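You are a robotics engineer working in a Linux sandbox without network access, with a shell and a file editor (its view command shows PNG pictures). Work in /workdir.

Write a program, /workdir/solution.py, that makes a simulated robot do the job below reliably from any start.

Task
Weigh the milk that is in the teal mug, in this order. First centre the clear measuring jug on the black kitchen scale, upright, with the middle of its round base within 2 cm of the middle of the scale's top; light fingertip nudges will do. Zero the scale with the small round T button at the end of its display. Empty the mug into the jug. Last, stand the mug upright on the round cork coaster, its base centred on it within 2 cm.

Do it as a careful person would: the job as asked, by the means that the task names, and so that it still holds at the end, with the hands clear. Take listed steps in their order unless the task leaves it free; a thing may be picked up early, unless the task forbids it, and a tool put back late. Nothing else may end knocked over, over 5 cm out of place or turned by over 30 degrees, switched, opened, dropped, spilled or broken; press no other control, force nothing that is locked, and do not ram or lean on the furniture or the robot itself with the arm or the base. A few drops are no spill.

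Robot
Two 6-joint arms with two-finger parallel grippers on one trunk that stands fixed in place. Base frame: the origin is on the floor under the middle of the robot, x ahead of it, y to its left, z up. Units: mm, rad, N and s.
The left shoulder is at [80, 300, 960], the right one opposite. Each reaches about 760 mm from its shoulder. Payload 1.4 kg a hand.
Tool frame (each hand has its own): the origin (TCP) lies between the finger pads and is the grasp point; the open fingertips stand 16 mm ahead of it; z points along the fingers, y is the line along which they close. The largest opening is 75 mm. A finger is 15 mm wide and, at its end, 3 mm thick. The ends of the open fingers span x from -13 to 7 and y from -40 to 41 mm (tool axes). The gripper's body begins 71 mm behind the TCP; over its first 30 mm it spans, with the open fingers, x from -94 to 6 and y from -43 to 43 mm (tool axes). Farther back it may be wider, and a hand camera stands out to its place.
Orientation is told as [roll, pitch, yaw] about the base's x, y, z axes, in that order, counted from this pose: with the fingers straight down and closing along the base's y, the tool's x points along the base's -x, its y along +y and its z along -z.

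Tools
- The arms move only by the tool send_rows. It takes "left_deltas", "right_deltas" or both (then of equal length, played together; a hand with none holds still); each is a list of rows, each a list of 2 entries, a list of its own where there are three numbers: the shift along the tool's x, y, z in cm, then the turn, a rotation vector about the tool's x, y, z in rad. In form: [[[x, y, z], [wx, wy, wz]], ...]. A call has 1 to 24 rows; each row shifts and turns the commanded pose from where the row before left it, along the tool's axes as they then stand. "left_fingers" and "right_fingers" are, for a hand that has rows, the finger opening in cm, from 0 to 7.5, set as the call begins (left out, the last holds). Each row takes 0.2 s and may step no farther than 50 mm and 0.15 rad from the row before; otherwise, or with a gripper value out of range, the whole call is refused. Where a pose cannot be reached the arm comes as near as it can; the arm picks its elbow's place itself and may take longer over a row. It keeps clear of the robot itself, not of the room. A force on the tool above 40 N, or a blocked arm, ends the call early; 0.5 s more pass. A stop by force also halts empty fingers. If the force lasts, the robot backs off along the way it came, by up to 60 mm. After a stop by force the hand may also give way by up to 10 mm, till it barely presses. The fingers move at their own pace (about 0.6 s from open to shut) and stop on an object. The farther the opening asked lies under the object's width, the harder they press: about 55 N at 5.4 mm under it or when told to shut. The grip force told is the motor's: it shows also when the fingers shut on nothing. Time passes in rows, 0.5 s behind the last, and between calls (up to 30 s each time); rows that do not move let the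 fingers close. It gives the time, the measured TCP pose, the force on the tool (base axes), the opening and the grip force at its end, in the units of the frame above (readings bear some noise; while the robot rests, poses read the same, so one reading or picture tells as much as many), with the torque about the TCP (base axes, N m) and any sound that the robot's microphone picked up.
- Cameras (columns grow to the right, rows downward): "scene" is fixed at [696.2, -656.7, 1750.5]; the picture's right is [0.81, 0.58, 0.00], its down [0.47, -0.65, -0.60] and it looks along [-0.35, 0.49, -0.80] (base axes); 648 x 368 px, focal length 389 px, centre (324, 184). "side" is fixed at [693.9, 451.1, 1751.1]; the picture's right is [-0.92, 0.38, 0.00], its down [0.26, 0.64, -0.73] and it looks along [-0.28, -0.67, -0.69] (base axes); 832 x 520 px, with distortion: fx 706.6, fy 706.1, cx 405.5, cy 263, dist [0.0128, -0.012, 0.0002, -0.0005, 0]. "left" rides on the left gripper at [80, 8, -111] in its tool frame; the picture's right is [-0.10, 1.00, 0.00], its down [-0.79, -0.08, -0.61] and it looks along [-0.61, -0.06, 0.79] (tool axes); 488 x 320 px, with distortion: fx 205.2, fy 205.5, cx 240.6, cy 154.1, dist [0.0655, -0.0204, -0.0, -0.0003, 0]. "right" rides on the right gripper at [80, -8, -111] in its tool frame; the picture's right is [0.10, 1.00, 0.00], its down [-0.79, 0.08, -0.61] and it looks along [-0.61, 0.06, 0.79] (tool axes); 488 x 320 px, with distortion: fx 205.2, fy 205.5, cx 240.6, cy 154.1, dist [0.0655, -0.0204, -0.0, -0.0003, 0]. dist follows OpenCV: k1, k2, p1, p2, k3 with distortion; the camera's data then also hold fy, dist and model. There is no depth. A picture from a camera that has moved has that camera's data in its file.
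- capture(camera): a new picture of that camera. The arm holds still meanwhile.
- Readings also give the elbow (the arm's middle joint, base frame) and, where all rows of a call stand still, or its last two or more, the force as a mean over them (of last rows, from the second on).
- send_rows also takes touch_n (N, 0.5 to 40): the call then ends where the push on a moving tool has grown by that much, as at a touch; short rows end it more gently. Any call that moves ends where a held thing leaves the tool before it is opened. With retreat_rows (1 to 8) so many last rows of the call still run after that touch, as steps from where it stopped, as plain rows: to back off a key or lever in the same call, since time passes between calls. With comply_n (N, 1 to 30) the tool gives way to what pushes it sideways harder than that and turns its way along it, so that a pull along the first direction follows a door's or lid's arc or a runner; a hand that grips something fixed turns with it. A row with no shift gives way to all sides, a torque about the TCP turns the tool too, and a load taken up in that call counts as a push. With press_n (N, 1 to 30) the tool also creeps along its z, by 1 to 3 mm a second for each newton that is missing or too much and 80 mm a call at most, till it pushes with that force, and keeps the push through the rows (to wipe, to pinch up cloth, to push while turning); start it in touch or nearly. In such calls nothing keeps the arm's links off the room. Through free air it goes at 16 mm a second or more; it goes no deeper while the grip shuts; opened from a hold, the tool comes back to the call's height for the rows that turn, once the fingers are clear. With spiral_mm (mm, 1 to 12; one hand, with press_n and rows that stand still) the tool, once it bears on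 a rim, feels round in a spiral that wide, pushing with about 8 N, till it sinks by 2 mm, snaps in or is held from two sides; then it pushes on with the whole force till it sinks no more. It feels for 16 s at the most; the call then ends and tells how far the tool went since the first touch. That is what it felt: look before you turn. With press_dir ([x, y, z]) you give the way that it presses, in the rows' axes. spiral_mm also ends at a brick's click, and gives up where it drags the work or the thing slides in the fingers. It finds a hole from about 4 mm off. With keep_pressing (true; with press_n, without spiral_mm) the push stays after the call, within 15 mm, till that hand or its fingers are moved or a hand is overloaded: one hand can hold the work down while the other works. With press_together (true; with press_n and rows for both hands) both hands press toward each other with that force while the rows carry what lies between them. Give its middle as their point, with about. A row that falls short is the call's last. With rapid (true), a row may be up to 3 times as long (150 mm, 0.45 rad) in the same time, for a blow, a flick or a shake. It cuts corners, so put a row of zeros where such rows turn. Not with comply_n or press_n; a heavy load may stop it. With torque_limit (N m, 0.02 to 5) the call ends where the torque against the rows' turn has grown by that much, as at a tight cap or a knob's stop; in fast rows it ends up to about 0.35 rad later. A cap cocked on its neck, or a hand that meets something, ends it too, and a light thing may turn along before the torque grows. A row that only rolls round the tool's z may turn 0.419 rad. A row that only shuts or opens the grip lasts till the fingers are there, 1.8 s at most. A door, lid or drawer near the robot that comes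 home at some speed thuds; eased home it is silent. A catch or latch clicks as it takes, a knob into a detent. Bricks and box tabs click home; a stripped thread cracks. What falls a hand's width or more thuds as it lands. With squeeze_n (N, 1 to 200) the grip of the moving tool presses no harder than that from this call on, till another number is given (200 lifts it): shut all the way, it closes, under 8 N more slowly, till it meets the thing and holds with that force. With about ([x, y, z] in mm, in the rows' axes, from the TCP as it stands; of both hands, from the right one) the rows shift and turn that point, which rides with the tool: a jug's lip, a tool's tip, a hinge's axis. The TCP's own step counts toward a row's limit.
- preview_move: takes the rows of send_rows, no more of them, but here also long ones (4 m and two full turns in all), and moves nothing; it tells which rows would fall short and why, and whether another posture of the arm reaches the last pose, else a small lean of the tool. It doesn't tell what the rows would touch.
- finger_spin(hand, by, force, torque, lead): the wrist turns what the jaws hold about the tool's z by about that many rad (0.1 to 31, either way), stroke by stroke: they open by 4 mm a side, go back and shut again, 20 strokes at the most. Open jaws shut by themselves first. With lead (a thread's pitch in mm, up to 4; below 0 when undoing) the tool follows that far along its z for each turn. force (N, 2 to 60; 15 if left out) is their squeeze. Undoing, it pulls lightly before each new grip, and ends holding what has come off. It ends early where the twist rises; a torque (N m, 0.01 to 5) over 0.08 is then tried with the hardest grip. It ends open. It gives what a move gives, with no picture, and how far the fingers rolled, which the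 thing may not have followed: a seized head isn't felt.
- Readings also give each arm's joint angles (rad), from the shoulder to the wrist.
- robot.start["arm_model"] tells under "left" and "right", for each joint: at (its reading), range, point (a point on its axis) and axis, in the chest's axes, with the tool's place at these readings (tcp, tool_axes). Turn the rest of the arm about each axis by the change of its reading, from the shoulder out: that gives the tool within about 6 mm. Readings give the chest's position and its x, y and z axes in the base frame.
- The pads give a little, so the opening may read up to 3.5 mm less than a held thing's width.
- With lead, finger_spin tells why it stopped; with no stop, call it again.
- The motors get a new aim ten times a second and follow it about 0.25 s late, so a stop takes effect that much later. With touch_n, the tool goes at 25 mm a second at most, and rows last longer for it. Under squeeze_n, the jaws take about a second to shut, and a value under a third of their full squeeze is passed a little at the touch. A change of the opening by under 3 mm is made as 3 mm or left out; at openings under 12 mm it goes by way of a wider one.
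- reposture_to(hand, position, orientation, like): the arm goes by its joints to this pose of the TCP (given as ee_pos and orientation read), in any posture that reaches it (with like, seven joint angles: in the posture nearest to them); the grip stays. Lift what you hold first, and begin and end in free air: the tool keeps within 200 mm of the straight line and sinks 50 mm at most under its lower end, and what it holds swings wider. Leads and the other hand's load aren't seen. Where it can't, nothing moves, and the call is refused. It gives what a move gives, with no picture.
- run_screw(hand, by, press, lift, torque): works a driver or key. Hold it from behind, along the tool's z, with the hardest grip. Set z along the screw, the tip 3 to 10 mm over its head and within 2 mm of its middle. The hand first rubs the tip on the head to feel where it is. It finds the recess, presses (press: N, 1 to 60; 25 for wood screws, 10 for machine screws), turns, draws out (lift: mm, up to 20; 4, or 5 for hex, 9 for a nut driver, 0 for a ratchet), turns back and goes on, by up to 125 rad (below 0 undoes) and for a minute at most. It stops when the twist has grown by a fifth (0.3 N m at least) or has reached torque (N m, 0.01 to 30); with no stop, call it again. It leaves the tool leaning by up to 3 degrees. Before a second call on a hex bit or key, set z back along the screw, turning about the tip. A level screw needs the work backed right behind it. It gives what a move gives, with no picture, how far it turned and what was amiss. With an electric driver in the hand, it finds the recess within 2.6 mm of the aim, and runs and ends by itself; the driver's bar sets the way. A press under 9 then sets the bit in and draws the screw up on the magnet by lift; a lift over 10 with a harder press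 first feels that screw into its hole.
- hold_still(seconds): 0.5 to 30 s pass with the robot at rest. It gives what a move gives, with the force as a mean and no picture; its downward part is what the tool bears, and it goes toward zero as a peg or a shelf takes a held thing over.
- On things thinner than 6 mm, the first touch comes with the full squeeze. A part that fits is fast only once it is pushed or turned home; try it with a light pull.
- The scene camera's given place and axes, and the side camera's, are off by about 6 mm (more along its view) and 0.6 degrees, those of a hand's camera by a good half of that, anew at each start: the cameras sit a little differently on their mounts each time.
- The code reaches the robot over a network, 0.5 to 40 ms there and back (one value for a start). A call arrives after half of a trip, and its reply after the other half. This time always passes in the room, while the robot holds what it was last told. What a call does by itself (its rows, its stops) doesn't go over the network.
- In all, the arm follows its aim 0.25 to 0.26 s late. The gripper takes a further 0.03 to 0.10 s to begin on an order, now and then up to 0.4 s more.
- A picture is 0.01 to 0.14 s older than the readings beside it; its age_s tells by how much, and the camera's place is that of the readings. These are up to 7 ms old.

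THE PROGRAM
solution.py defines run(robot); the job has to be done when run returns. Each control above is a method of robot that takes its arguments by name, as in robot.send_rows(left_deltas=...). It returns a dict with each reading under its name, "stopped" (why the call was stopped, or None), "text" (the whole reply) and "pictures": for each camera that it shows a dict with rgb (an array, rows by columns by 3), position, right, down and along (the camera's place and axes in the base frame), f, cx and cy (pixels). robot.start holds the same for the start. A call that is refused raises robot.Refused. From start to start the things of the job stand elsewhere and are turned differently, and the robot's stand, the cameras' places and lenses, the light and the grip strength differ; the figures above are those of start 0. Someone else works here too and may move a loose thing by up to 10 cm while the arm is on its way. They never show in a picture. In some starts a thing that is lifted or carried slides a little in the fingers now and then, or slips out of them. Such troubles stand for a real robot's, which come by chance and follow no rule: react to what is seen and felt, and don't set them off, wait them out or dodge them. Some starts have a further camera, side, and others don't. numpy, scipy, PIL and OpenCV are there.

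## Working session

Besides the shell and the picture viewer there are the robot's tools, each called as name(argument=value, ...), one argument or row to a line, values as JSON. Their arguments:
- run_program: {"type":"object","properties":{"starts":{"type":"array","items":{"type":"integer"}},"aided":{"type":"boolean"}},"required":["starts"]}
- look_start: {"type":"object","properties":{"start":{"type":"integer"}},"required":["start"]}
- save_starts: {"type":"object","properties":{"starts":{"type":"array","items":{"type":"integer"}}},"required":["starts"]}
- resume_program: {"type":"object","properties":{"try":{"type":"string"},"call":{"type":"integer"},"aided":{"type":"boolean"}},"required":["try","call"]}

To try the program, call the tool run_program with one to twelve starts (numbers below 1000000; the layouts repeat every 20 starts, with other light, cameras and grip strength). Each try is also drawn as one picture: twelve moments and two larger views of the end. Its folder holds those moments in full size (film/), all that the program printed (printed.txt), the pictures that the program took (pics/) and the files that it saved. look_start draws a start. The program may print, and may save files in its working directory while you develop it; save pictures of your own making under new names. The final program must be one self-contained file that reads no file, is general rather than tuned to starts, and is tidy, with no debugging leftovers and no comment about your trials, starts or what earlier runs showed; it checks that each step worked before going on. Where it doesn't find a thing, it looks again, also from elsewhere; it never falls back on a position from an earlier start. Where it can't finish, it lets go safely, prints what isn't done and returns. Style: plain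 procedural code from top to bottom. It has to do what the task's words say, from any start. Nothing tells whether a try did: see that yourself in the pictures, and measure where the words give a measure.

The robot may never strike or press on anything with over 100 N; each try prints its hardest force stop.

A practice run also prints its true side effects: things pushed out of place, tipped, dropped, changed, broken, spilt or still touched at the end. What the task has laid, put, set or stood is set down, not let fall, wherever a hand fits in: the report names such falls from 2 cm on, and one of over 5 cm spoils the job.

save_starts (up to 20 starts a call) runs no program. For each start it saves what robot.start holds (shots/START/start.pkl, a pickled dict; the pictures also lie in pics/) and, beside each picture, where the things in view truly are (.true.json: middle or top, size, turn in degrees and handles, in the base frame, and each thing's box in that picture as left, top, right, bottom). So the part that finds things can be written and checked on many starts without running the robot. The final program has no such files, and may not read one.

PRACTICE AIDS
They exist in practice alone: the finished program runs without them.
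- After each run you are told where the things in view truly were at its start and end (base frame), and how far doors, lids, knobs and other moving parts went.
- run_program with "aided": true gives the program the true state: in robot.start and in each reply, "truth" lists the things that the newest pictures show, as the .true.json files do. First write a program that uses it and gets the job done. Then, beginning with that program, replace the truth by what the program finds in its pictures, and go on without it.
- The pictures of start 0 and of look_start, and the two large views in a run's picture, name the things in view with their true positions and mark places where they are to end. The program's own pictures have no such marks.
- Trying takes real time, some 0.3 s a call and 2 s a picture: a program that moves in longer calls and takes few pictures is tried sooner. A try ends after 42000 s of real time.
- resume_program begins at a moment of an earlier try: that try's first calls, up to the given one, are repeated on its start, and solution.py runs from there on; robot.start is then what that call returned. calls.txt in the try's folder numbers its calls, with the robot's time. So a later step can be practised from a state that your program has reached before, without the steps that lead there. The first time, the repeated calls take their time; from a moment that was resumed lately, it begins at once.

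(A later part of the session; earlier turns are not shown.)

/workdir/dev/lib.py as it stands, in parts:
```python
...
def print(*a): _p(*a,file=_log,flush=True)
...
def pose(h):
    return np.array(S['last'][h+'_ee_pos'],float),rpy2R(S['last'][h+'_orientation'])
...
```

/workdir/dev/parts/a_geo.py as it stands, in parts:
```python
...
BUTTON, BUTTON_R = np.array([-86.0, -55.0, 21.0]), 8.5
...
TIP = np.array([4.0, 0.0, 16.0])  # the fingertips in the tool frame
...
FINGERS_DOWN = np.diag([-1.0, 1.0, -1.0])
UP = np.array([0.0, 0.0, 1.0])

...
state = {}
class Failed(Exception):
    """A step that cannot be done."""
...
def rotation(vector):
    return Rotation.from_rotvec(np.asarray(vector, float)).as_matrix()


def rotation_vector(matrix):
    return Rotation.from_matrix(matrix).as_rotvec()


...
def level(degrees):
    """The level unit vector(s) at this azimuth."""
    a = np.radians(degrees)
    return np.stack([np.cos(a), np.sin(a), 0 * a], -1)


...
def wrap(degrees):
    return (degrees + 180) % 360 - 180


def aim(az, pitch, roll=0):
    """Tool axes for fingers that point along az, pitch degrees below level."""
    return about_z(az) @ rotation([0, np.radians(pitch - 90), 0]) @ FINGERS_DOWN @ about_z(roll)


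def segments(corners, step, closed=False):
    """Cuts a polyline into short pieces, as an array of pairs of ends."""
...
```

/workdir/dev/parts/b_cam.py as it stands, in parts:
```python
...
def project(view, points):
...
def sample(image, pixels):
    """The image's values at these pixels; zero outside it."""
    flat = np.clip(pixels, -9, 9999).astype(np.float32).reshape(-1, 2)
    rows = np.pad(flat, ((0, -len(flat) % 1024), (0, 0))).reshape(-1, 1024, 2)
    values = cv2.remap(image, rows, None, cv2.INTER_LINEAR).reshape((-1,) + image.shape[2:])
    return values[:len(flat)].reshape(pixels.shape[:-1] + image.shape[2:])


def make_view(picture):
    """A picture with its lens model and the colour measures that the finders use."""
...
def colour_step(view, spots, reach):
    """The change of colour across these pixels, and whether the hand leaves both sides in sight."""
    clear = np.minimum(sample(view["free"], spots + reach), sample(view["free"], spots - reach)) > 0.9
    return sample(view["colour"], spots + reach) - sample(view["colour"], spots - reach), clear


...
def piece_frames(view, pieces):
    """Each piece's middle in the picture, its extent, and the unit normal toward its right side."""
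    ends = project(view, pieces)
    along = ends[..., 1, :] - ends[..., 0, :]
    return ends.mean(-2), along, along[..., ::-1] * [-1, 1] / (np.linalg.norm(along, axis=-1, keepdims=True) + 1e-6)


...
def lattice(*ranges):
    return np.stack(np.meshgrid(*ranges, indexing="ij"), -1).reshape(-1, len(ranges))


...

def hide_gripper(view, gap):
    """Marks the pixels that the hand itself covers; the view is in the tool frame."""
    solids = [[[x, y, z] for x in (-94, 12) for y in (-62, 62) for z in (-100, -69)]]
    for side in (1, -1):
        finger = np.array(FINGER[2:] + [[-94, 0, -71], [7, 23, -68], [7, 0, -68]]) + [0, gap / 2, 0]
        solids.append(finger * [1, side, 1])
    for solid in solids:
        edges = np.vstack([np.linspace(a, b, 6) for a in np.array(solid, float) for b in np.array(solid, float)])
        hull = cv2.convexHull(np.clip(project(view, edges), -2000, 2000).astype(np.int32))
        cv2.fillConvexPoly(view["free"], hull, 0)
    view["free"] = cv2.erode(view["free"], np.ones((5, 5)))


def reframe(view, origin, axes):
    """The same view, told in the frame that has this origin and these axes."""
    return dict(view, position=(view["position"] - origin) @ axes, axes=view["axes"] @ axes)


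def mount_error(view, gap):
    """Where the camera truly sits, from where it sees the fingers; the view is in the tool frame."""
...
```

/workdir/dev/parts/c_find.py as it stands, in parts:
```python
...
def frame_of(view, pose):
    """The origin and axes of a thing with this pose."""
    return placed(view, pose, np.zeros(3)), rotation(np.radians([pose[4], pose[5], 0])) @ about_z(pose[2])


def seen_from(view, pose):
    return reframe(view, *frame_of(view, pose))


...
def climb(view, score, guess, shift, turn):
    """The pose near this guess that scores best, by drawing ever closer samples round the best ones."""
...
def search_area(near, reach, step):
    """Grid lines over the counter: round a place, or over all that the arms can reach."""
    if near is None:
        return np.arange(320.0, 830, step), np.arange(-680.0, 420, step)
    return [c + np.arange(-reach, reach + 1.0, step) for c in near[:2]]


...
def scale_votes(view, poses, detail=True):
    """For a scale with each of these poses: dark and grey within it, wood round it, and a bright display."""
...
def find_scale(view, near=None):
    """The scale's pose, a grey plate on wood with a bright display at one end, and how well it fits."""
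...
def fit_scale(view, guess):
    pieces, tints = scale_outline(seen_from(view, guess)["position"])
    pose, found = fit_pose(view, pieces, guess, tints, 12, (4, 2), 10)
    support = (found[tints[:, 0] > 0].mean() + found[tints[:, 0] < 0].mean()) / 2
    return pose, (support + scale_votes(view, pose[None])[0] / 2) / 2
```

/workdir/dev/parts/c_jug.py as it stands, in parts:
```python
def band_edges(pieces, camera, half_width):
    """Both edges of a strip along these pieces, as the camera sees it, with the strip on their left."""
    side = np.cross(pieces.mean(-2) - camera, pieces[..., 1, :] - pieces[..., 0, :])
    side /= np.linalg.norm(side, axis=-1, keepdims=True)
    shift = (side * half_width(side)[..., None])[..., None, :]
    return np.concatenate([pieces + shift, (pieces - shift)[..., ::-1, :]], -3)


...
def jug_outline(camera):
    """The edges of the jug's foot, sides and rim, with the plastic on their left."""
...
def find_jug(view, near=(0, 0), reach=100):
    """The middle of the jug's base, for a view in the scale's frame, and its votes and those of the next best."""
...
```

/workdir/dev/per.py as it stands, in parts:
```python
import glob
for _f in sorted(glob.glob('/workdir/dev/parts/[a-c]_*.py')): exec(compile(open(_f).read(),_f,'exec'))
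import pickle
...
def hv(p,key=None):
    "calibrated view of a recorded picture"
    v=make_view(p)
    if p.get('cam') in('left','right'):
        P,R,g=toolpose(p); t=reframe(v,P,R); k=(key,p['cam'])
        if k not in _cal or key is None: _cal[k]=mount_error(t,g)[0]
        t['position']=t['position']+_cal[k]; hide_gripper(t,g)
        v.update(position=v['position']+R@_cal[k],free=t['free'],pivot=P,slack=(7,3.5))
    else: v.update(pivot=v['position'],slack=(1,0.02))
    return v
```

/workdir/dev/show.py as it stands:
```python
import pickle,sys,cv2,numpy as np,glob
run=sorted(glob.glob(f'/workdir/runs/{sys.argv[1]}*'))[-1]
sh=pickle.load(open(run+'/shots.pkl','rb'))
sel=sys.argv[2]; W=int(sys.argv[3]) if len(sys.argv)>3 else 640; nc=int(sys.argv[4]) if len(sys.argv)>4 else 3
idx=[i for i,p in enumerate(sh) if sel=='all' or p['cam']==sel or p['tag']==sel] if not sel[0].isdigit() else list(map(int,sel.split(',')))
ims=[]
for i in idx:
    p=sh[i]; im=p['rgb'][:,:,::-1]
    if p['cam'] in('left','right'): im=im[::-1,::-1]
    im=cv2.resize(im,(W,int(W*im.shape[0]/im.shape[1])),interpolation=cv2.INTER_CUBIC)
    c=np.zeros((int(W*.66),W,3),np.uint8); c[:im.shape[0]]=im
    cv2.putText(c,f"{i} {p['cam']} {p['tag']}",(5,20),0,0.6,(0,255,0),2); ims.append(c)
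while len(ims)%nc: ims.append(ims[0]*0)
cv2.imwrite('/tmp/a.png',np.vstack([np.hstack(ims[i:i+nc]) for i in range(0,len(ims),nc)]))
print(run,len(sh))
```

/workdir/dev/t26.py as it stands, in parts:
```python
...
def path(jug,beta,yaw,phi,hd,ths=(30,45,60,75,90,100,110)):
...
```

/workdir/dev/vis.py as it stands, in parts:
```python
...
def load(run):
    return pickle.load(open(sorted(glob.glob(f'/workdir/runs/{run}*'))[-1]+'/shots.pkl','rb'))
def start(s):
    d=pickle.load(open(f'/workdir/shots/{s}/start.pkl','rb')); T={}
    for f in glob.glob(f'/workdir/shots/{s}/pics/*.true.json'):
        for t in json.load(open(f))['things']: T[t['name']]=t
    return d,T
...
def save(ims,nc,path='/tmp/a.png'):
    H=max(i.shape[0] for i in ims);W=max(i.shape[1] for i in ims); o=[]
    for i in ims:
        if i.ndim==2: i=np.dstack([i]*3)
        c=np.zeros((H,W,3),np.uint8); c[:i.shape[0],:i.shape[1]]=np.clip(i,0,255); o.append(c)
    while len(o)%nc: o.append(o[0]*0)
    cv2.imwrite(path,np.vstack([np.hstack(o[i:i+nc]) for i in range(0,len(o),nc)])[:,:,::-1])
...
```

```bash
cd /workdir/dev; cat > t30.py <<'E'
from per import *
import os
F='/tmp/sv2.pkl'
if not os.path.exists(F):
    D={k:v for k,v in pickle.load(open('/tmp/sv.pkl','rb')).items() if k[1]=='L1'}
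    for s in range(40):
        d,T=start(s); c=np.array(T['kitchen scale']['centre'])
        for k in('scene','side'):
            v=hv(d['pictures'][k]); x,_=climb(v,lambda t:scale_votes(v,t),np.r_[c[:2],0,0,0,0],15,2); x,a=fit_scale(v,x)
            if a>.45:
                w=seen_from(v,x); D[s,k]={q:w[q] for q in w if q not in('wood','teal')}
    pickle.dump(D,open(F,'wb'))
D=pickle.load(open(F,'rb'))
def steps(view,pieces,half=1.3):
    m,_,n=piece_frames(view,pieces); st,cl=colour_step(view,m,half*n); return (st*-HAZE).sum(-1)*cl
def signed(x,c): return x/(abs(x)+c)
def jfind(view,near,reach,f):
    spots = lattice(*search_area(near, reach, 1.25), [SCALE_TOP]); pcs=jug_outline(view["position"]-spots.mean(0))
    v=f(steps(view,spots[:,None,None]+pcs)).mean(1); return spots[v.argmax()],v.max()
def hvotes(view,spot,f,mode):
    line = segments(JUG_HANDLE, 5); outward = level(np.arange(360.0))[:, None]
    pieces = spot + line[..., :1] * outward[:, None] + line[..., 1:] * UP
    edges = band_edges(pieces, view["position"], lambda side: np.hypot(4.7, 9 * (side * np.cross(UP, outward)).sum(-1)))
    apart = np.ones_like(view["free"])
    for a, b in np.clip(project(view, spot + jug_outline(view["position"] - spot)), -2000, 2000).round().astype(int): cv2.line(apart, a, b, 0, 2)
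    v=(f(steps(view,edges))*sample(apart, project(view, edges.mean(-2)))).reshape(360,2,-1)
    return v.mean(2).min(1) if mode==0 else v.min(1).mean(1)
for name,f in (('pos10',lambda x:signed(np.maximum(x,0),10)),('sg6',lambda x:signed(x,6)),('sg3',lambda x:signed(x,3))):
  J={k:jfind(v,(41,-47),10,f) for k,v in D.items()}
  for cam in('scene','side','L1'):
    e=np.array([J[k][0][:2]-[38,-48] for k in J if k[1]==cam]); print(name,cam,e.mean(0),e.std(0))
  for mode in(0,1):
    H={k:hvotes(D[k],J[k][0],f,mode) for k in D}; o=[]
    for s in range(40):
        h=sum(H[k] for k in H if k[0]==s and k[1]!='L1'); k=h.argmax(); r=h[abs(wrap(np.arange(360)-k))>15].max(); o.append((abs(wrap(k-90)),h.max()-r))
    o=np.array(o); print(' mode',mode,'single bad',sum(abs(wrap(H[k].argmax()-90))>6 for k in H if k[1]!='L1'),'/',len(H)-12,'pair bad',(o[:,0]>6).sum(),'margins',np.sort(o[o[:,0]<=6,1])[:5]*100,o[o[:,0]>6,1]*100,'L1',[int(H[k].argmax()) for k in H if k[1]=='L1'])
E
python3 t30.py
```

```text
pos10 scene [-0.7  7. ] [3.1 2.7]
pos10 side [0.  1.7] [3.3 3.6]
pos10 L1 [ 2.1 -0.5] [1.5 2.5]
 mode 0 single bad 34 / 77 pair bad 6 margins [ 1.2  3.5  7.9  8.4 11.3] [ 4.8  0.   6.3  3.9 13.9  8. ] L1 [110, 110, 111, 112, 107, 112, 104, 111, 106, 111, 104, 109]
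 mode 1 single bad 29 / 77 pair bad 4 margins [0.7 1.1 1.7 3.1 4.3] [ 5.9  3.2  1.7 12.5] L1 [110, 110, 111, 112, 106, 112, 104, 111, 107, 111, 105, 109]
sg6 scene [1.1 7.5] [4.2 2.7]
sg6 side [0.6 3.1] [4.  3.2]
sg6 L1 [-0.4 -4.3] [1.2 0.5]
 mode 0 single bad 23 / 77 pair bad 4 margins [ 3.5  7.9 11.4 11.8 14.5] [17.9 12.8  3.7  3.9] L1 [105, 105, 106, 106, 106, 107, 104, 107, 106, 107, 95, 110]
 mode 1 single bad 25 / 77 pair bad 3 margins [ 5.1  8.7 11.5 19.3 20.8] [24.3  1.7  4. ] L1 [105, 105, 106, 106, 106, 107, 104, 107, 106, 106, 104, 109]
sg3 scene [1.3 7.5] [4.1 2.7]
sg3 side [0.4 3. ] [3.7 3.1]
sg3 L1 [ 0.6 -5. ] [1.9 1. ]
 mode 0 single bad 24 / 77 pair bad 3 margins [ 3.6  7.2 15.3 17.8 18.8] [25.2  4.1  2.4] L1 [104, 105, 106, 106, 106, 53, 104, 106, 106, 106, 95, 109]
 mode 1 single bad 21 / 77 pair bad 2 margins [ 0.1 14.  15.1 17.2 18.9] [24.4  8.5] L1 [104, 105, 106, 106, 106, 107, 105, 106, 106, 106, 104, 109]
```

```bash
cd /workdir/dev; cat > t31.py <<'E'
from per import *
D=pickle.load(open('/tmp/sv2.pkl','rb'))
j=np.array([38,-48.5,18])
# unwrap views onto the handle plane, the base plane and the rim plane, and average them
def avg(keys,O,A,B,na,nb,ch):
    a,b=np.meshgrid(np.arange(na)/3,np.arange(nb)/3); P=np.array(O)+a[...,None]*np.array(A)+b[...,None]*np.array(B)
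    im=np.mean([sample(D[k]['colour'],project(D[k],P)) for k in keys],0)@ch
    im=im-cv2.GaussianBlur(im,(0,0),25); im=np.dstack([np.clip(128+im*7,0,255)]*3).astype(np.uint8); im[::30,::6]=(255,255,0); im[::6,::30]=(255,255,0); return im
L=[k for k in D if k[1]=='L1']; F=[k for k in D if k[1]!='L1']
ims=[avg(L,j+[0,120,160],[0,-1,0],[0,0,-1],600,540,HAZE),avg(F,j+[-90,100,145],[1,0,0],[0,-1,0],540,540,HAZE),avg(F,j+[-90,100,0],[1,0,0],[0,-1,0],540,540,HAZE),
 avg(L,j+[-90,100,0],[1,0,0],[0,-1,0],540,540,HAZE),avg([k for k in F if D[k]['position'][1]>200],j+[90,97,160],[-1,0,0],[0,0,-1],540,540,HAZE),avg([k for k in F if abs(D[k]['position'][1])<450 and abs(D[k]['position'][0])>300],j+[0,120,160],[0,-1,0],[0,0,-1],600,540,HAZE)]
save(ims,3)
E
python3 t31.py
```

```text
(no output)
```

View /tmp/a.png

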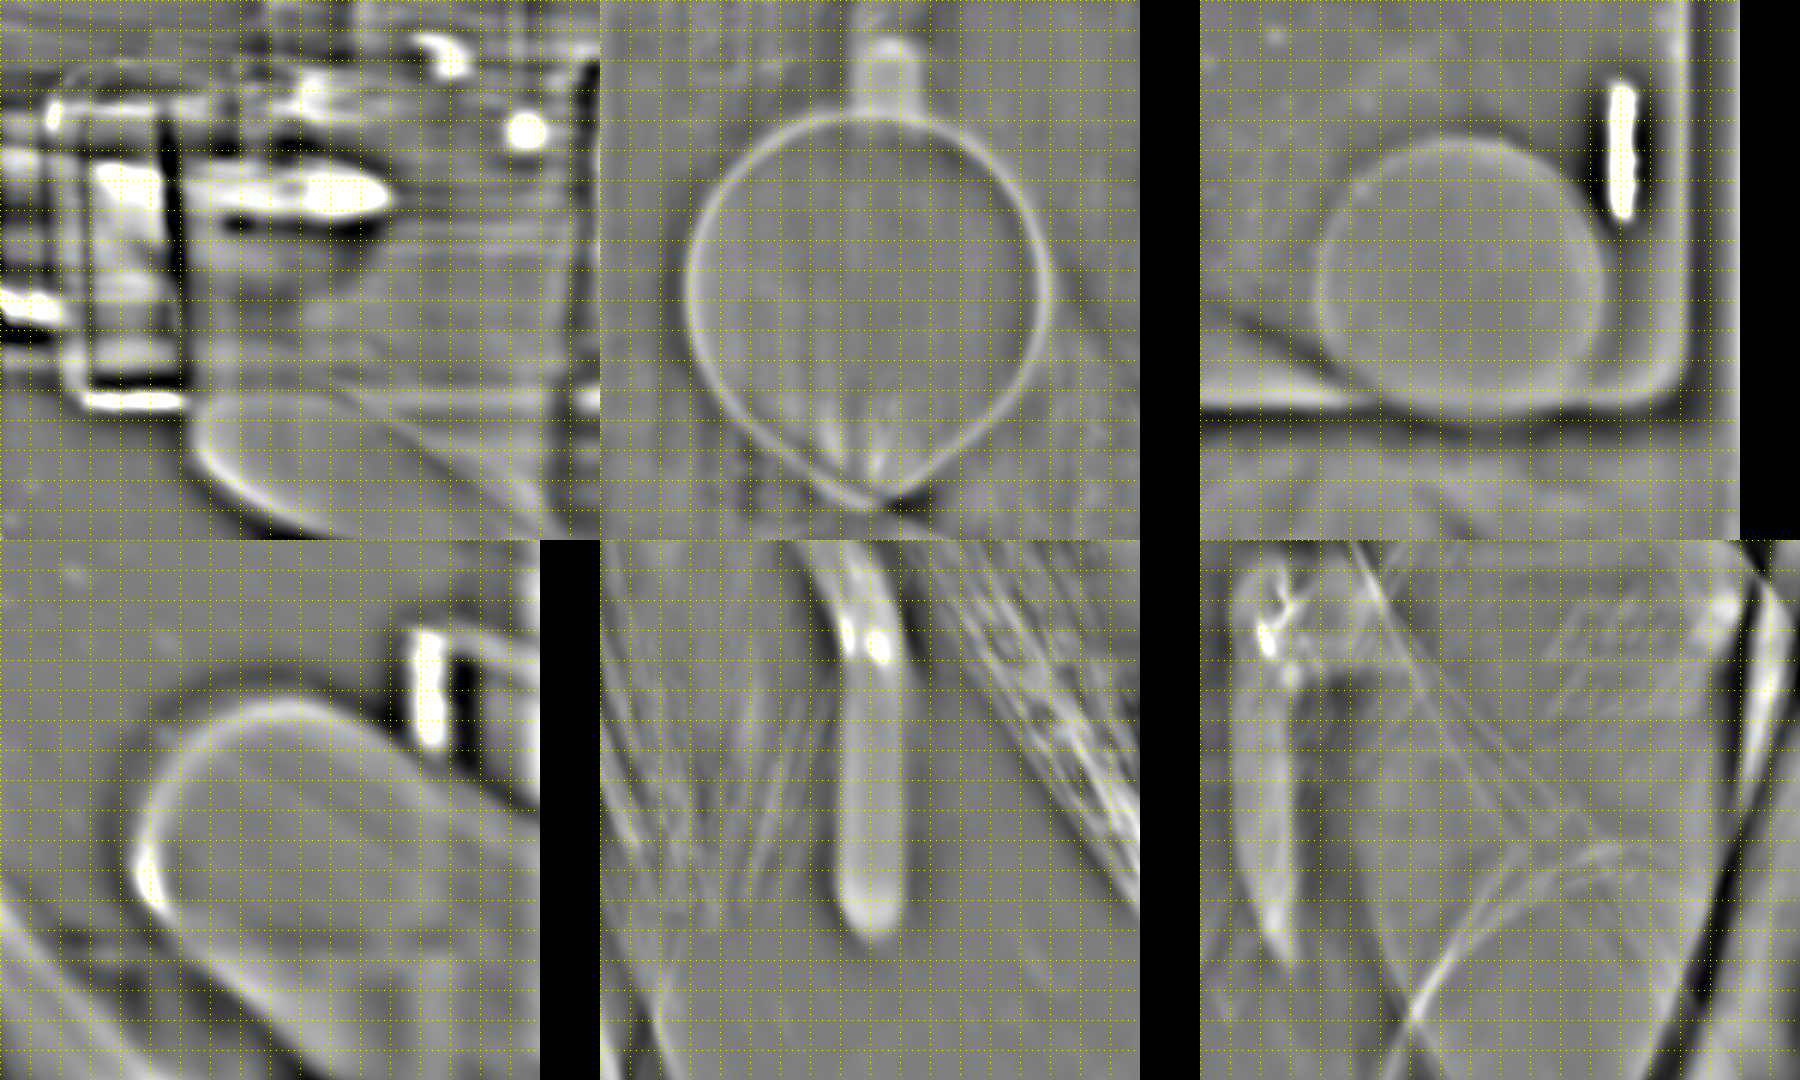

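```bash
cd /workdir/dev; sed -i 's/^JUG_BASE_R, JUG_RIM_R, JUG_H, JUG_BAR = .*/JUG_BASE_R, JUG_RIM_R, JUG_H, JUG_BAR = 49.0, 60.0, 145.0, 95.0/; s/^JUG_HANDLE = .*/JUG_HANDLE = np.array([[61, 133], [78, 133], [91, 127], [95.5, 113], [95, 50], [93.5, 32]], float)/' parts/a_geo.py
sed -i 's/-\[38,-48\]/-[38,-45]/; s/(41,-47),10/(40,-44),10/; s/np.hypot(4.7, 9 \*/np.hypot(4.7, 9.5 */' t30.py; python3 t30.py
```

```text
pos10 scene [-0.2  3.5] [3.2 2.4]
pos10 side [-0.1 -0.9] [3.1 3.3]
pos10 L1 [ 1.3 -1.8] [1.4 2.3]
 mode 0 single bad 35 / 77 pair bad 4 margins [ 3.8  6.6  9.  19.2 19.6] [1.3 6.5 0.3 7. ] L1 [109, 108, 109, 109, 105, 110, 108, 109, 104, 109, 100, 106]
 mode 1 single bad 29 / 77 pair bad 5 margins [14.9 18.6 20.7 23.1 24.6] [ 5.   1.1  5.3  0.7 13.2] L1 [109, 108, 109, 110, 105, 110, 101, 109, 105, 109, 107, 106]
sg6 scene [1.1 3.9] [3.4 2.5]
sg6 side [ 0.5 -0.2] [3.5 2.9]
sg6 L1 [-2.  -6.1] [1.3 0.6]
 mode 0 single bad 18 / 77 pair bad 2 margins [ 1.4 13.5 13.5 14.3 20.2] [12.9 26.2] L1 [103, 103, 105, 104, 104, 73, 101, 105, 103, 104, 102, 107]
 mode 1 single bad 21 / 77 pair bad 3 margins [12.4 14.4 22.  29.7 29.9] [19.3 12.8  9.3] L1 [103, 103, 105, 105, 103, 73, 102, 104, 104, 104, 102, 107]
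sg3 scene [1.  3.8] [3.4 2.7]
sg3 side [ 0.7 -0.4] [3.5 3. ]
sg3 L1 [-2.2 -6. ] [1.5 0.8]
 mode 0 single bad 19 / 77 pair bad 3 margins [ 1.4 17.2 22.2 22.2 26.6] [20.9  3.7 19.4] L1 [103, 103, 105, 104, 103, 60, 102, 105, 103, 104, 102, 107]
 mode 1 single bad 22 / 77 pair bad 3 margins [12.  14.5 25.4 27.9 36.8] [18.8 19.5  0.1] L1 [102, 103, 102, 104, 103, 61, 102, 105, 104, 104, 102, 107]
```

```bash
cd /workdir/dev; cat > parts/d_move.py <<'E'


# ---------------------------------------------------------------- the arms
# A hand's pose is (place, axes): the TCP and the tool's axes as columns, in the base frame.

def act(control, **arguments):
    reply = getattr(state["robot"], control)(**arguments)
    state["reading"].update(reply)
    dev_reply(control, arguments, reply)  #DEV
    return reply


def tool(hand):
    reading = state["reading"]
    axes = Rotation.from_euler("xyz", reading[hand + "_orientation"]).as_matrix() @ FINGERS_DOWN
    return np.array(reading[hand + "_ee_pos"], float), axes


def gap_of(hand):
    return state["reading"][hand + "_finger_gap"]


def arm_model(start, hand):
    """The six joints that move, with the tool's pose at their readings."""
    model, joints = start["arm_model"][hand], [0, 1, 3, 4, 5, 6]
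    chest = np.array(start["chest position"])
    axis = np.array(model["axis"], float)[joints]
    return {"at": np.array(model["at"])[joints], "range": np.array(model["range"])[joints].T,
            "point": np.array(model["point"])[joints] + chest, "axis": axis / np.linalg.norm(axis, axis=1)[:, None],
            "tcp": np.array(model["tcp"]) + chest, "axes": rotation(rotation_vector(np.array(model["tool_axes"]).T))}


def joint_room(hand, poses):
    """The least room (rad) that the joints have to their limits along these poses; below 0 if one is out of reach."""
    model, angles, room = state["arm"][hand], np.array([0, 0.5, 1.4, 0.3, 1.57, 0]), 9.0
    low, high = model["range"]
    for place, axes in poses:
        for _ in range(40):
            turn, shift, points, directions = np.eye(3), np.zeros(3), [], []
            for point, axis, own in zip(model["point"], model["axis"], rotation(model["axis"] * (angles - model["at"])[:, None])):
                points.append(turn @ point + shift)
                directions.append(turn @ axis)
                turn, shift = turn @ own, points[-1] - turn @ own @ point
            tcp = turn @ model["tcp"] + shift
            error = np.r_[place - tcp, 200 * rotation_vector(axes @ (turn @ model["axes"]).T)]
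            if np.linalg.norm(error) < 0.5:
                break
            slope = np.vstack([np.cross(directions, tcp - points).T, 200 * np.transpose(directions)])
            change = np.linalg.solve(slope.T @ slope + 25 * np.eye(6), slope.T @ error)
            angles = np.clip(angles + change * min(1, 0.4 / np.abs(change).max()), low, high)
        else:
            return -1.0
        room = min(room, (angles - low).min(), (high - angles).min(), angles[2] - 0.25)
    return room


def move(hand, way, step=35, turn=0.13, fingers=None, **options):
    """Leads the hand from where it is through these poses. Returns why it stopped early, if it did."""
    (place, axes), rows = tool(hand), []
    for goal, goal_axes in way:
        twist = rotation_vector(axes.T @ goal_axes)
        count = int(max(np.linalg.norm(goal - place) / step, np.linalg.norm(twist) / turn)) + 1
        for _ in range(count):
            rows.append([((goal - place) @ axes / count / 10).tolist(), (twist / count).tolist()])
            axes = axes @ rotation(twist / count)
        place = goal
    if fingers is not None:
        options[hand + "_fingers"] = fingers / 10
    for first in range(0, len(rows), 24):
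        reply = act("send_rows", **{hand + "_deltas": rows[first:first + 24]}, **options)
        dev_move(hand, way)  #DEV
        if reply["stopped"]:
            return reply["stopped"]
    return None


def go(hand, way, within=2.0, **options):
    """Moves through free air, and makes up for what the soft joints leave to go at the end."""
    goal, goal_axes = way[-1]
    for _ in range(4):
        stopped = move(hand, way, **options)
        if stopped:
            raise Failed(f"the {hand} arm was stopped: {stopped}")
        place, axes = tool(hand)
        if np.linalg.norm(place - goal) + 60 * np.linalg.norm(rotation_vector(axes @ goal_axes.T)) < within + 1:
            break
        way = way[-1:]


def shifted(pose, shift):
    return pose[0] + shift, pose[1]


def grip(hand, opening, squeeze=200):
    """Sets the fingers and waits for them; returns the opening that they came to."""
    act("send_rows", **{hand + "_deltas": [[[0, 0, 0], [0, 0, 0]]] * 6, hand + "_fingers": opening / 10}, squeeze_n=squeeze)
    dev_move(hand, [tool(hand)])  #DEV
    return gap_of(hand)


def look(camera):
    """A new view from this camera. A hand's camera is placed by where it sees the open fingers."""
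    view = make_view(act("capture", camera=camera)["pictures"][camera])
    if camera not in HANDS:
        return dict(view, pivot=view["position"], slack=(1, 0.02))
    place, axes = tool(camera)
    own = reframe(view, place, axes)
    if gap_of(camera) > 70:
        state["mount"][camera] = max(state["mount"][camera], mount_error(own, gap_of(camera)), key=lambda fit: fit[1])
    shift = state["mount"][camera][0]
    free = gripper_mask(dict(own, position=own["position"] + shift), gap_of(camera))
    return dict(view, position=view["position"] + axes @ shift, free=free, pivot=place, slack=(7, 3.5))
E
python3 - <<'E'
p='parts/b_cam.py'; s=open(p).read()
s=s.replace('''def hide_gripper(view, gap):
    """Marks the pixels that the hand itself covers; the view is in the tool frame."""
''','''def gripper_mask(view, gap):
    """Zero for the pixels that the hand itself covers; the view is in the tool frame."""
    free = np.ones_like(view["free"])
''').replace('cv2.fillConvexPoly(view["free"], hull, 0)','cv2.fillConvexPoly(free, hull, 0)').replace('view["free"] = cv2.erode(view["free"], np.ones((5, 5)))','return cv2.erode(free, np.ones((5, 5)))')
open(p,'w').write(s)
p='per.py'; s=open(p).read()
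s=s.replace("hide_gripper(t,g)","t['free']=gripper_mask(t,g)").replace("[a-c]_*.py","[a-e]_*.py"); open(p,'w').write(s)
p='parts/a_geo.py'; s=open(p).read()
s=s.replace('UP = np.array','HANDS = {"left": 1, "right": -1}\nUP = np.array'); open(p,'w').write(s)
E
cat > devlog.py <<'E'
# exec'd into the development build only
import pickle as _pk, os as _os
np.set_printoptions(precision=1,suppress=True,linewidth=200)
_dev={'truth':{},'shots':[],'tag':'','n':0}
def log(*a):
    with open('log.txt','a') as f: print(*[round(float(x),2) if isinstance(x,(float,np.floating)) else x for x in a],file=f)
def tag(t): _dev['tag']=t; log('##',t,'call',_dev['n'])
def dev_reply(control,arguments,reply):
    _dev['n']+=1
    for t in reply.get('truth') or []: _dev['truth'][t['name']]=t
    if control=='capture':
        cam=arguments['camera']; p=dict(reply['pictures'][cam])
        p.update(tag=_dev['tag'],cam=cam,read={k:v for k,v in state['reading'].items() if k.startswith(('left_','right_','clock'))},truth=dict(_dev['truth']),mount=dict(state['mount']))
        _dev['shots'].append(p); _pk.dump(_dev['shots'],open('shots.pkl','wb')); log('   shot',len(_dev['shots'])-1,cam)
    x=[(k,reply[k]) for k in reply if 'out of reach' in k or 'sound' in k or 'hear' in k]
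    if reply.get('stopped') or x: log('   !!',reply.get('stopped'),x)
def dev_move(h,way):
    p,R=tool(h); r=state['reading']
    log('  %3d %5.1f %s'%(_dev['n'],r['clock'],h[0]),p,'e',p-way[-1][0],np.degrees(rotation_vector(R@way[-1][1].T)),'F',r[h+'_contact_force'],'g',r[h+'_finger_gap'],r[h+'_grip_force'])
def true(n):
    t=_dev['truth'].get(n)
    if t is None: return None
    c=np.array(t['centre'],float); c[2]=t['foot_top_z'][0]
    c-={'mug':19.5,'measuring jug':15}.get(n,0)*level(t['yaw'])
    return c,t['yaw'],t['tilt']
E
cat > build.py <<'E'
import sys,glob,re
final=len(sys.argv)>1 and sys.argv[1]=='final'
main=sys.argv[1] if len(sys.argv)>1 and not final else None
s=''.join(open(f).read() for f in sorted(glob.glob('/workdir/dev/parts/[a-z]_*.py')))
if final: s=''.join(l for l in s.splitlines(True) if '#DEV' not in l)
else:
    s+='\n\n'+open('/workdir/dev/devlog.py').read()
    if main: s+='\n\n'+open(main).read()
open('/workdir/solution.py','w').write(s)
compile(s,'solution','exec'); print(len(s.splitlines()),'lines')
E
cat > m1.py <<'E'
def begin(robot):
    state.update(robot=robot, reading=dict(robot.start), mount={h: (np.zeros(3), 0) for h in HANDS}, arm={h: arm_model(robot.start, h) for h in HANDS})
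    for t in robot.start.get('truth') or []: _dev['truth'][t['name']]=t
def tip_at(p,az,pitch,roll=0):
    R=aim(az,pitch,roll); return np.asarray(p,float)-R@TIP,R
def first(h,c):
    for ps in c:
        if joint_room(h,ps)>.06: return ps
    log('none feasible'); return ps
def run(robot):
    begin(robot)
    for h in HANDS:
        p,R=tool(h)
        if p[2]<1000: go(h,[(np.array([min(p[0],310),p[1],1030]),R)],within=20)
    sc=true('kitchen scale')[0]; j=true('measuring jug')[0]
    h='left'; tag('L1')
    O=first(h,[[tip_at(sc+[-160,95,120],-30,b)] for b in (65,60,55,50,45,40)])[0]
    go(h,[O],within=10); v=look(h); x,q=find_scale(v,sc); so,sa=frame_of(v,x); log(x,q)
    jj,a,b=find_jug(seen_from(v,x)); log('jug',jj,a,b)
    bar=np.array([38,-45,18])+95*level(90); az=-45
    def at(p,az,b):
        R=sa@aim(az,b); return so+sa@p-R@TIP,R
    G=first(h,[[at(bar+UP*48+12*level(az),az,b)] for b in (28,24,21)])[0]
    tag('pre'); go(h,[shifted(G,-75*level(az)+UP*10)],fingers=52); look(h)
    tag('in'); go(h,[G],step=15); look(h); grip(h,0,25); look(h); look('side')
    p0=tool(h); tag('lift'); go(h,[shifted(p0,UP*10)],step=5); look(h); look('side'); log(true('measuring jug'))
    d=sa@np.array([-38,45,0.]); tag('shift'); go(h,[shifted(p0,d+UP*10)],step=12); go(h,[shifted(p0,d)],step=4,within=3); grip(h,50); look('side'); log(true('measuring jug'))
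    tag('out'); go(h,[shifted(tool(h),-75*level(az)+UP*10)],step=20,within=10)
    O2=first(h,[[tip_at(sc+[-170,130,125],-35,b)] for b in (65,60,55,50,45,40)])[0]
    go(h,[O2],within=10,fingers=75); v=look(h); x,q=find_scale(v,sc); log(x,q,find_jug(seen_from(v,x)),true('measuring jug')[0]-sc)
    go(h,[(np.array([300,250,1060.]),aim(0,70))],within=30)
    h='right'; tag('R2')
    O=first(h,[[tip_at(sc+[-165,-80,110],20,b)] for b in (70,65,60,55,50,45,40)])[0]
    go(h,[O],within=10); v=look(h); x,q=find_scale(v,sc); so,sa=frame_of(v,x); log(x,q)
    B=at(BUTTON,15,46); tag('hover')
    go(h,[shifted(B,UP*45)],fingers=0); v=look(h); x,q=find_scale(v,sc); so,sa=frame_of(v,x); log(x,q); B2=at(BUTTON,15,46); log('B diff',B2[0]-B[0]); B=B2
    go(h,[shifted(B,UP*10)],step=15); look(h); tag('press')
    for i in range(5):
        act('send_rows',right_deltas=[[((-UP*2)@B[1]/10).tolist(),[0,0,0]]]*2); dev_move(h,[B]); look(h); log(_dev['truth'].get('kitchen scale tare button'))
    go(h,[shifted(B,UP*45)],within=10); look(h); go(h,[O],fingers=75,within=10); look(h)
E
python3 build.py m1.py
```

```text
652 lines
```

run_program(
  starts=[6],
  aided=true,
)

```text
start 6: the program ran to its end; ended at 57 s after 60 calls; force stops 0; side effects: none; picture: runs/007_start6/film.png
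truly, at the start (base frame, mm): measuring jug middle [688.0, -30.0, 1010.0], turned 90.0 degrees; kitchen scale middle [650.0, 0.0, 929.0], turned -90.0 degrees; kitchen scale tare button middle [564.0, -55.0, 939.0], slid to -0.0 (shut 0.0, open 2.0); mug middle [630.0, -314.0, 968.0], turned 90.0 degrees; coaster middle [509.0, -360.0, 923.0], turned 5.0 degrees; baking cabinet drawer middle [732.0, 435.0, 774.0], slid to 0.0 (shut 0.0, open 385.0)
truly, at the end (base frame, mm): measuring jug middle [602.0, 42.0, 1010.0], turned 31.0 degrees; kitchen scale middle [650.0, 0.0, 929.0], turned -90.0 degrees; kitchen scale tare button middle [564.0, -55.0, 939.0], slid to -0.0 (shut 0.0, open 2.0); mug middle [630.0, -314.0, 968.0], turned 90.0 degrees; coaster middle [509.0, -360.0, 923.0], turned 5.0 degrees; sponge middle [810.0, 110.0, 934.0]; bowl middle [900.0, -130.0, 951.0], turned 90.0 degrees; spoon middle [921.0, 10.0, 923.0], turned 98.0 degrees
truly, parts that move: kitchen scale tare button slides from 0 (shut) to 2 (open) mm: -0 at the start, -0 to -0 on the way, -0 at the end; baking cabinet drawer slides from 0 (shut) to 385 (open) mm: 0 at the start, 0 to 0 on the way, 0 at the end; linen cabinet top drawer slides from 0 (shut) to 385 (open) mm: 0 at the start, 0 to 0 on the way, 0 at the end
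```

```bash
cd /workdir; cat runs/007_start6/log.txt | grep -v shot; python3 dev/show.py 007 0,1,2,3,4,5,6,7,8,10,11,16 480 4
```

```text
    1   1.6 l [ 308.9  299.6 1026.3] e [-1.1 -0.1 -3.7] [ 0.   0.7 -0.1] F [-2.7, 0.8, -3.9] g 74.9 0.1
    2   3.1 r [ 305.4 -298.4 1029. ] e [ 0.  -0.6 -1. ] [ 0.  -0.1 -0.1] F [-2.2, 1.3, -1.7] g 74.9 0.1
## L1 call 2
    3   5.2 l [ 487.2  101.5 1064.1] e [1.1 4.2 8.2] [ 0.1 -0.7  0.7] F [-0.2, 0.4, 0.6] g 74.9 0.1
[648.8  -8.7  -3.2  -0.1   0.5   2.1] 0.86
jug [ 42.5 -50.   18. ] 0.48 0.41
## pre call 4
    5   9.6 l [ 631.1   87.1 1003.4] e [-2.1 -6.5  5.1] [ 0.  -0.1 -0.3] F [-5.0, 0.5, 0.1] g 52.1 0.1
    6  10.3 l [633.7  93.4 999.1] e [ 0.5 -0.2  0.8] [-0.1 -0.2 -0.2] F [-3.3, -0.6, 0.4] g 52.1 0.0
## in call 7
    8  12.1 l [690.6  49.2 987.5] e [ 4.4  8.7 -0.8] [ 0.  -0.5  0.3] F [-11.3, 3.3, -1.2] g 52.1 0.0
    9  12.9 l [686.2  39.8 985.2] e [-0.  -0.7 -3.1] [-0.1  0.2  0.2] F [-10.7, 3.3, -1.7] g 52.1 0.1
   10  13.6 l [685.6  39.4 984.7] e [-0.6 -1.1 -3.6] [0.1 0.4 0.3] F [-6.8, 2.4, -0.9] g 52.1 0.0
   11  14.3 l [686.1  39.4 989.9] e [-0.1 -1.1  1.6] [ 0.2 -0.  -0.1] F [-8.3, 3.0, -1.7] g 52.1 0.1
   13  17.9 l [686.6  38.3 988.4] e [0. 0. 0.] [0. 0. 0.] F [-3.7, 0.7, 0.5] g 14.3 20.6
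## lift call 15
   16  19.6 l [684.5  38.8 999. ] e [-2.1  0.5  0.6] [0.3 0.4 0. ] F [-4.7, 1.9, -0.4] g 8.8 22.8
(array([612.2, -27.4, 935. ]), 44.0, 9)
## shift call 18
   19  21.2 l [651.3  78.  990.4] e [ 0.1 -7.3 -9.7] [-1.   0.7 -0.6] F [2.7, -0.6, -0.7] g 8.8 22.6
   20  22.2 l [650.1  84.9 992.4] e [-1.1 -0.4 -7.7] [0.5 0.9 0.2] F [9.8, -2.1, -0.2] g 8.8 22.4
   21  22.9 l [649.5  87.7 993. ] e [-1.7  2.4 -7.1] [1.  1.  0.1] F [0.0, -0.8, -2.6] g 8.8 22.3
   22  23.6 l [651.4  87.1 997.1] e [ 0.2  1.8 -3. ] [0.6 0.2 0.1] F [2.8, -1.5, -2.9] g 8.8 22.3
   23  24.5 l [651.6  86.8 993.3] e [0.4 1.5 3.2] [ 0.1 -0.5  0.4] F [7.4, -2.0, 0.5] g 8.8 22.5
   24  25.3 l [651.4  86.4 992.4] e [0.2 1.1 2.3] [-0.1 -0.4  0.1] F [-9.4, 0.3, -4.8] g 8.8 22.1
   25  27.2 l [652.1  84.7 996.7] e [0. 0. 0.] [0. 0. 0.] F [-0.5, 1.1, -1.2] g 50.0 0.0
(array([568. ,  11.5, 938. ]), 30.0, 0)
## out call 26
   27  28.6 l [ 601.1  134.9 1014.4] e [ 2.  -2.8  7.7] [-0.8 -0.6  0. ] F [3.2, -0.7, 0.3] g 50.0 0.1
   28  30.3 l [ 475.4  135.  1067.4] e [-2.   3.2  6.2] [-0.1 -1.  -0.5] F [-10.0, 3.5, -6.5] g 74.9 0.1
[647.   -8.6  -3.3   1.6   0.3   2.2] 0.7 (array([-84.2,   8.4,  18. ]), np.float64(0.39681375468882296), np.float64(0.3068758234052458)) [-82.   11.5  18. ]
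   30  34.5 l [ 302.4  244.2 1058.6] e [ 2.4 -5.8 -1.4] [ 0.1 -0.1 -0.2] F [3.9, -2.7, 3.7] g 74.9 0.0
## R2 call 30
   31  36.6 r [ 481.9  -83.2 1052.6] e [-0.2 -2.1  6.4] [ 0.8 -0.3 -0.3] F [-1.9, -1.6, -0.3] g 74.9 0.0
[659.4  -5.7  -0.6  -3.8   0.6   2.6] 0.68
## hover call 32
   33  39.6 r [560.1 -58.3 991.7] e [-0.1  2.6 -1.3] [-0.4 -0.1  0.6] F [7.6, 3.7, 3.5] g 0.0 42.4
   34  40.3 r [559.1 -61.1 985.9] e [-1.1 -0.2 -7.1] [-0.6  0.6  0.1] F [-0.2, 0.6, 0.6] g 0.0 41.6
   35  41.0 r [559.2 -61.7 987. ] e [-1.  -0.8 -6. ] [-0.4  0.7 -0. ] F [-4.2, -2.3, -3.2] g 0.0 42.9
   36  41.8 r [559.8 -60.8 992.8] e [-0.4  0.1 -0.2] [ 0.2  0.2 -0. ] F [8.8, 4.6, 3.1] g 0.0 42.8
[657.6  -6.1  -1.3  -0.7   0.7   2. ] 0.66
B diff [0.9 0.2 6.5]
   38  44.6 r [566.2 -58.2 973.1] e [5.1 2.4 8.6] [ 0.9 -1.4 -0.1] F [7.7, 3.6, 2.9] g 0.0 42.2
   39  45.3 r [566.1 -59.5 972.6] e [5.  1.1 8.1] [ 0.9 -1.6 -0.2] F [11.0, 6.1, 4.3] g 0.0 42.1
   40  46.0 r [564.2 -58.  972.1] e [3.1 2.6 7.6] [ 1.  -1.5 -0. ] F [8.3, 4.1, 4.5] g 0.0 42.7
   41  46.8 r [564.3 -58.8 971.9] e [3.2 1.8 7.4] [ 0.9 -1.4 -0.1] F [3.0, 1.5, 3.5] g 0.0 42.7
## press call 42
   43  47.7 r [564.8 -58.9 971.9] e [ 3.7  1.7 17.4] [ 1.1 -1.7 -0.1] F [7.6, 4.0, 6.6] g 0.0 42.2
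{'name': 'kitchen scale tare button', 'centre': [564.0, -55.0, 939.0], 'handles': [[564.0, -55.0, 941.0]], 'moves': 'slides', 'axis': [0.0, 0.0, -1.0], 'now': -0.0, 'shut_open': [0.0, 2.0]}
   45  48.7 r [565.2 -57.7 971.6] e [ 4.1  2.9 17.1] [ 1.2 -2.  -0.1] F [4.7, 2.5, 5.5] g 0.0 42.7
{'name': 'kitchen scale tare button', 'centre': [564.0, -55.0, 939.0], 'handles': [[564.0, -55.0, 941.0]], 'moves': 'slides', 'axis': [0.0, 0.0, -1.0], 'now': -0.0, 'shut_open': [0.0, 2.0]}
   47  49.7 r [567.1 -56.6 971.2] e [ 6.   4.  16.7] [ 1.6 -2.7 -0.1] F [5.6, 2.9, 6.1] g 0.0 42.0
{'name': 'kitchen scale tare button', 'centre': [564.0, -55.0, 939.0], 'handles': [[564.0, -55.0, 941.0]], 'moves': 'slides', 'axis': [0.0, 0.0, -1.0], 'now': -0.0, 'shut_open': [0.0, 2.0]}
   49  50.6 r [567.8 -55.7 970.9] e [ 6.7  4.9 16.4] [ 1.9 -3.1 -0.2] F [4.1, 2.2, 6.6] g 0.0 43.4
{'name': 'kitchen scale tare button', 'centre': [564.0, -55.0, 939.0], 'handles': [[564.0, -55.0, 941.0]], 'moves': 'slides', 'axis': [0.0, 0.0, -1.0], 'now': -0.0, 'shut_open': [0.0, 2.0]}
   51  51.6 r [569.8 -54.9 970.6] e [ 8.7  5.7 16.1] [ 2.2 -3.8 -0.2] F [6.4, 3.9, 7.9] g 0.0 42.5
{'name': 'kitchen scale tare button', 'centre': [564.0, -55.0, 939.0], 'handles': [[564.0, -55.0, 941.0]], 'moves': 'slides', 'axis': [0.0, 0.0, -1.0], 'now': -0.0, 'shut_open': [0.0, 2.0]}
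   53  52.4 r [552.9 -64.1 974.2] e [ -8.2  -3.5 -25.3] [-1.9  3.9 -0.1] F [-4.7, -2.3, -0.2] g 0.0 42.1
   54  53.1 r [554.5 -63.9 980.2] e [ -6.6  -3.3 -19.3] [-2.   3.4 -0. ] F [-8.7, -4.4, -4.2] g 0.0 41.7
   55  53.8 r [558.2 -61.5 988.8] e [ -2.9  -0.9 -10.7] [-1.1  1.8  0.3] F [-4.3, -2.9, -3.4] g 0.0 41.9
   56  54.5 r [ 561.5  -60.4 1004. ] e [0.4 0.2 4.5] [ 0.  -0.6  0.1] F [-2.7, -1.6, -3.4] g 0.0 42.2
   58  55.7 r [ 481.7  -86.3 1060. ] e [-0.4 -5.2 13.8] [ 0.8 -1.7 -0.5] F [2.6, -0.1, 1.2] g 74.9 0.0
   59  56.5 r [ 481.4  -81.7 1043.8] e [-0.7 -0.6 -2.4] [-0.2  0.4  0.1] F [3.3, 1.5, 2.2] g 74.9 0.0
/workdir/runs/007_start6 19
```

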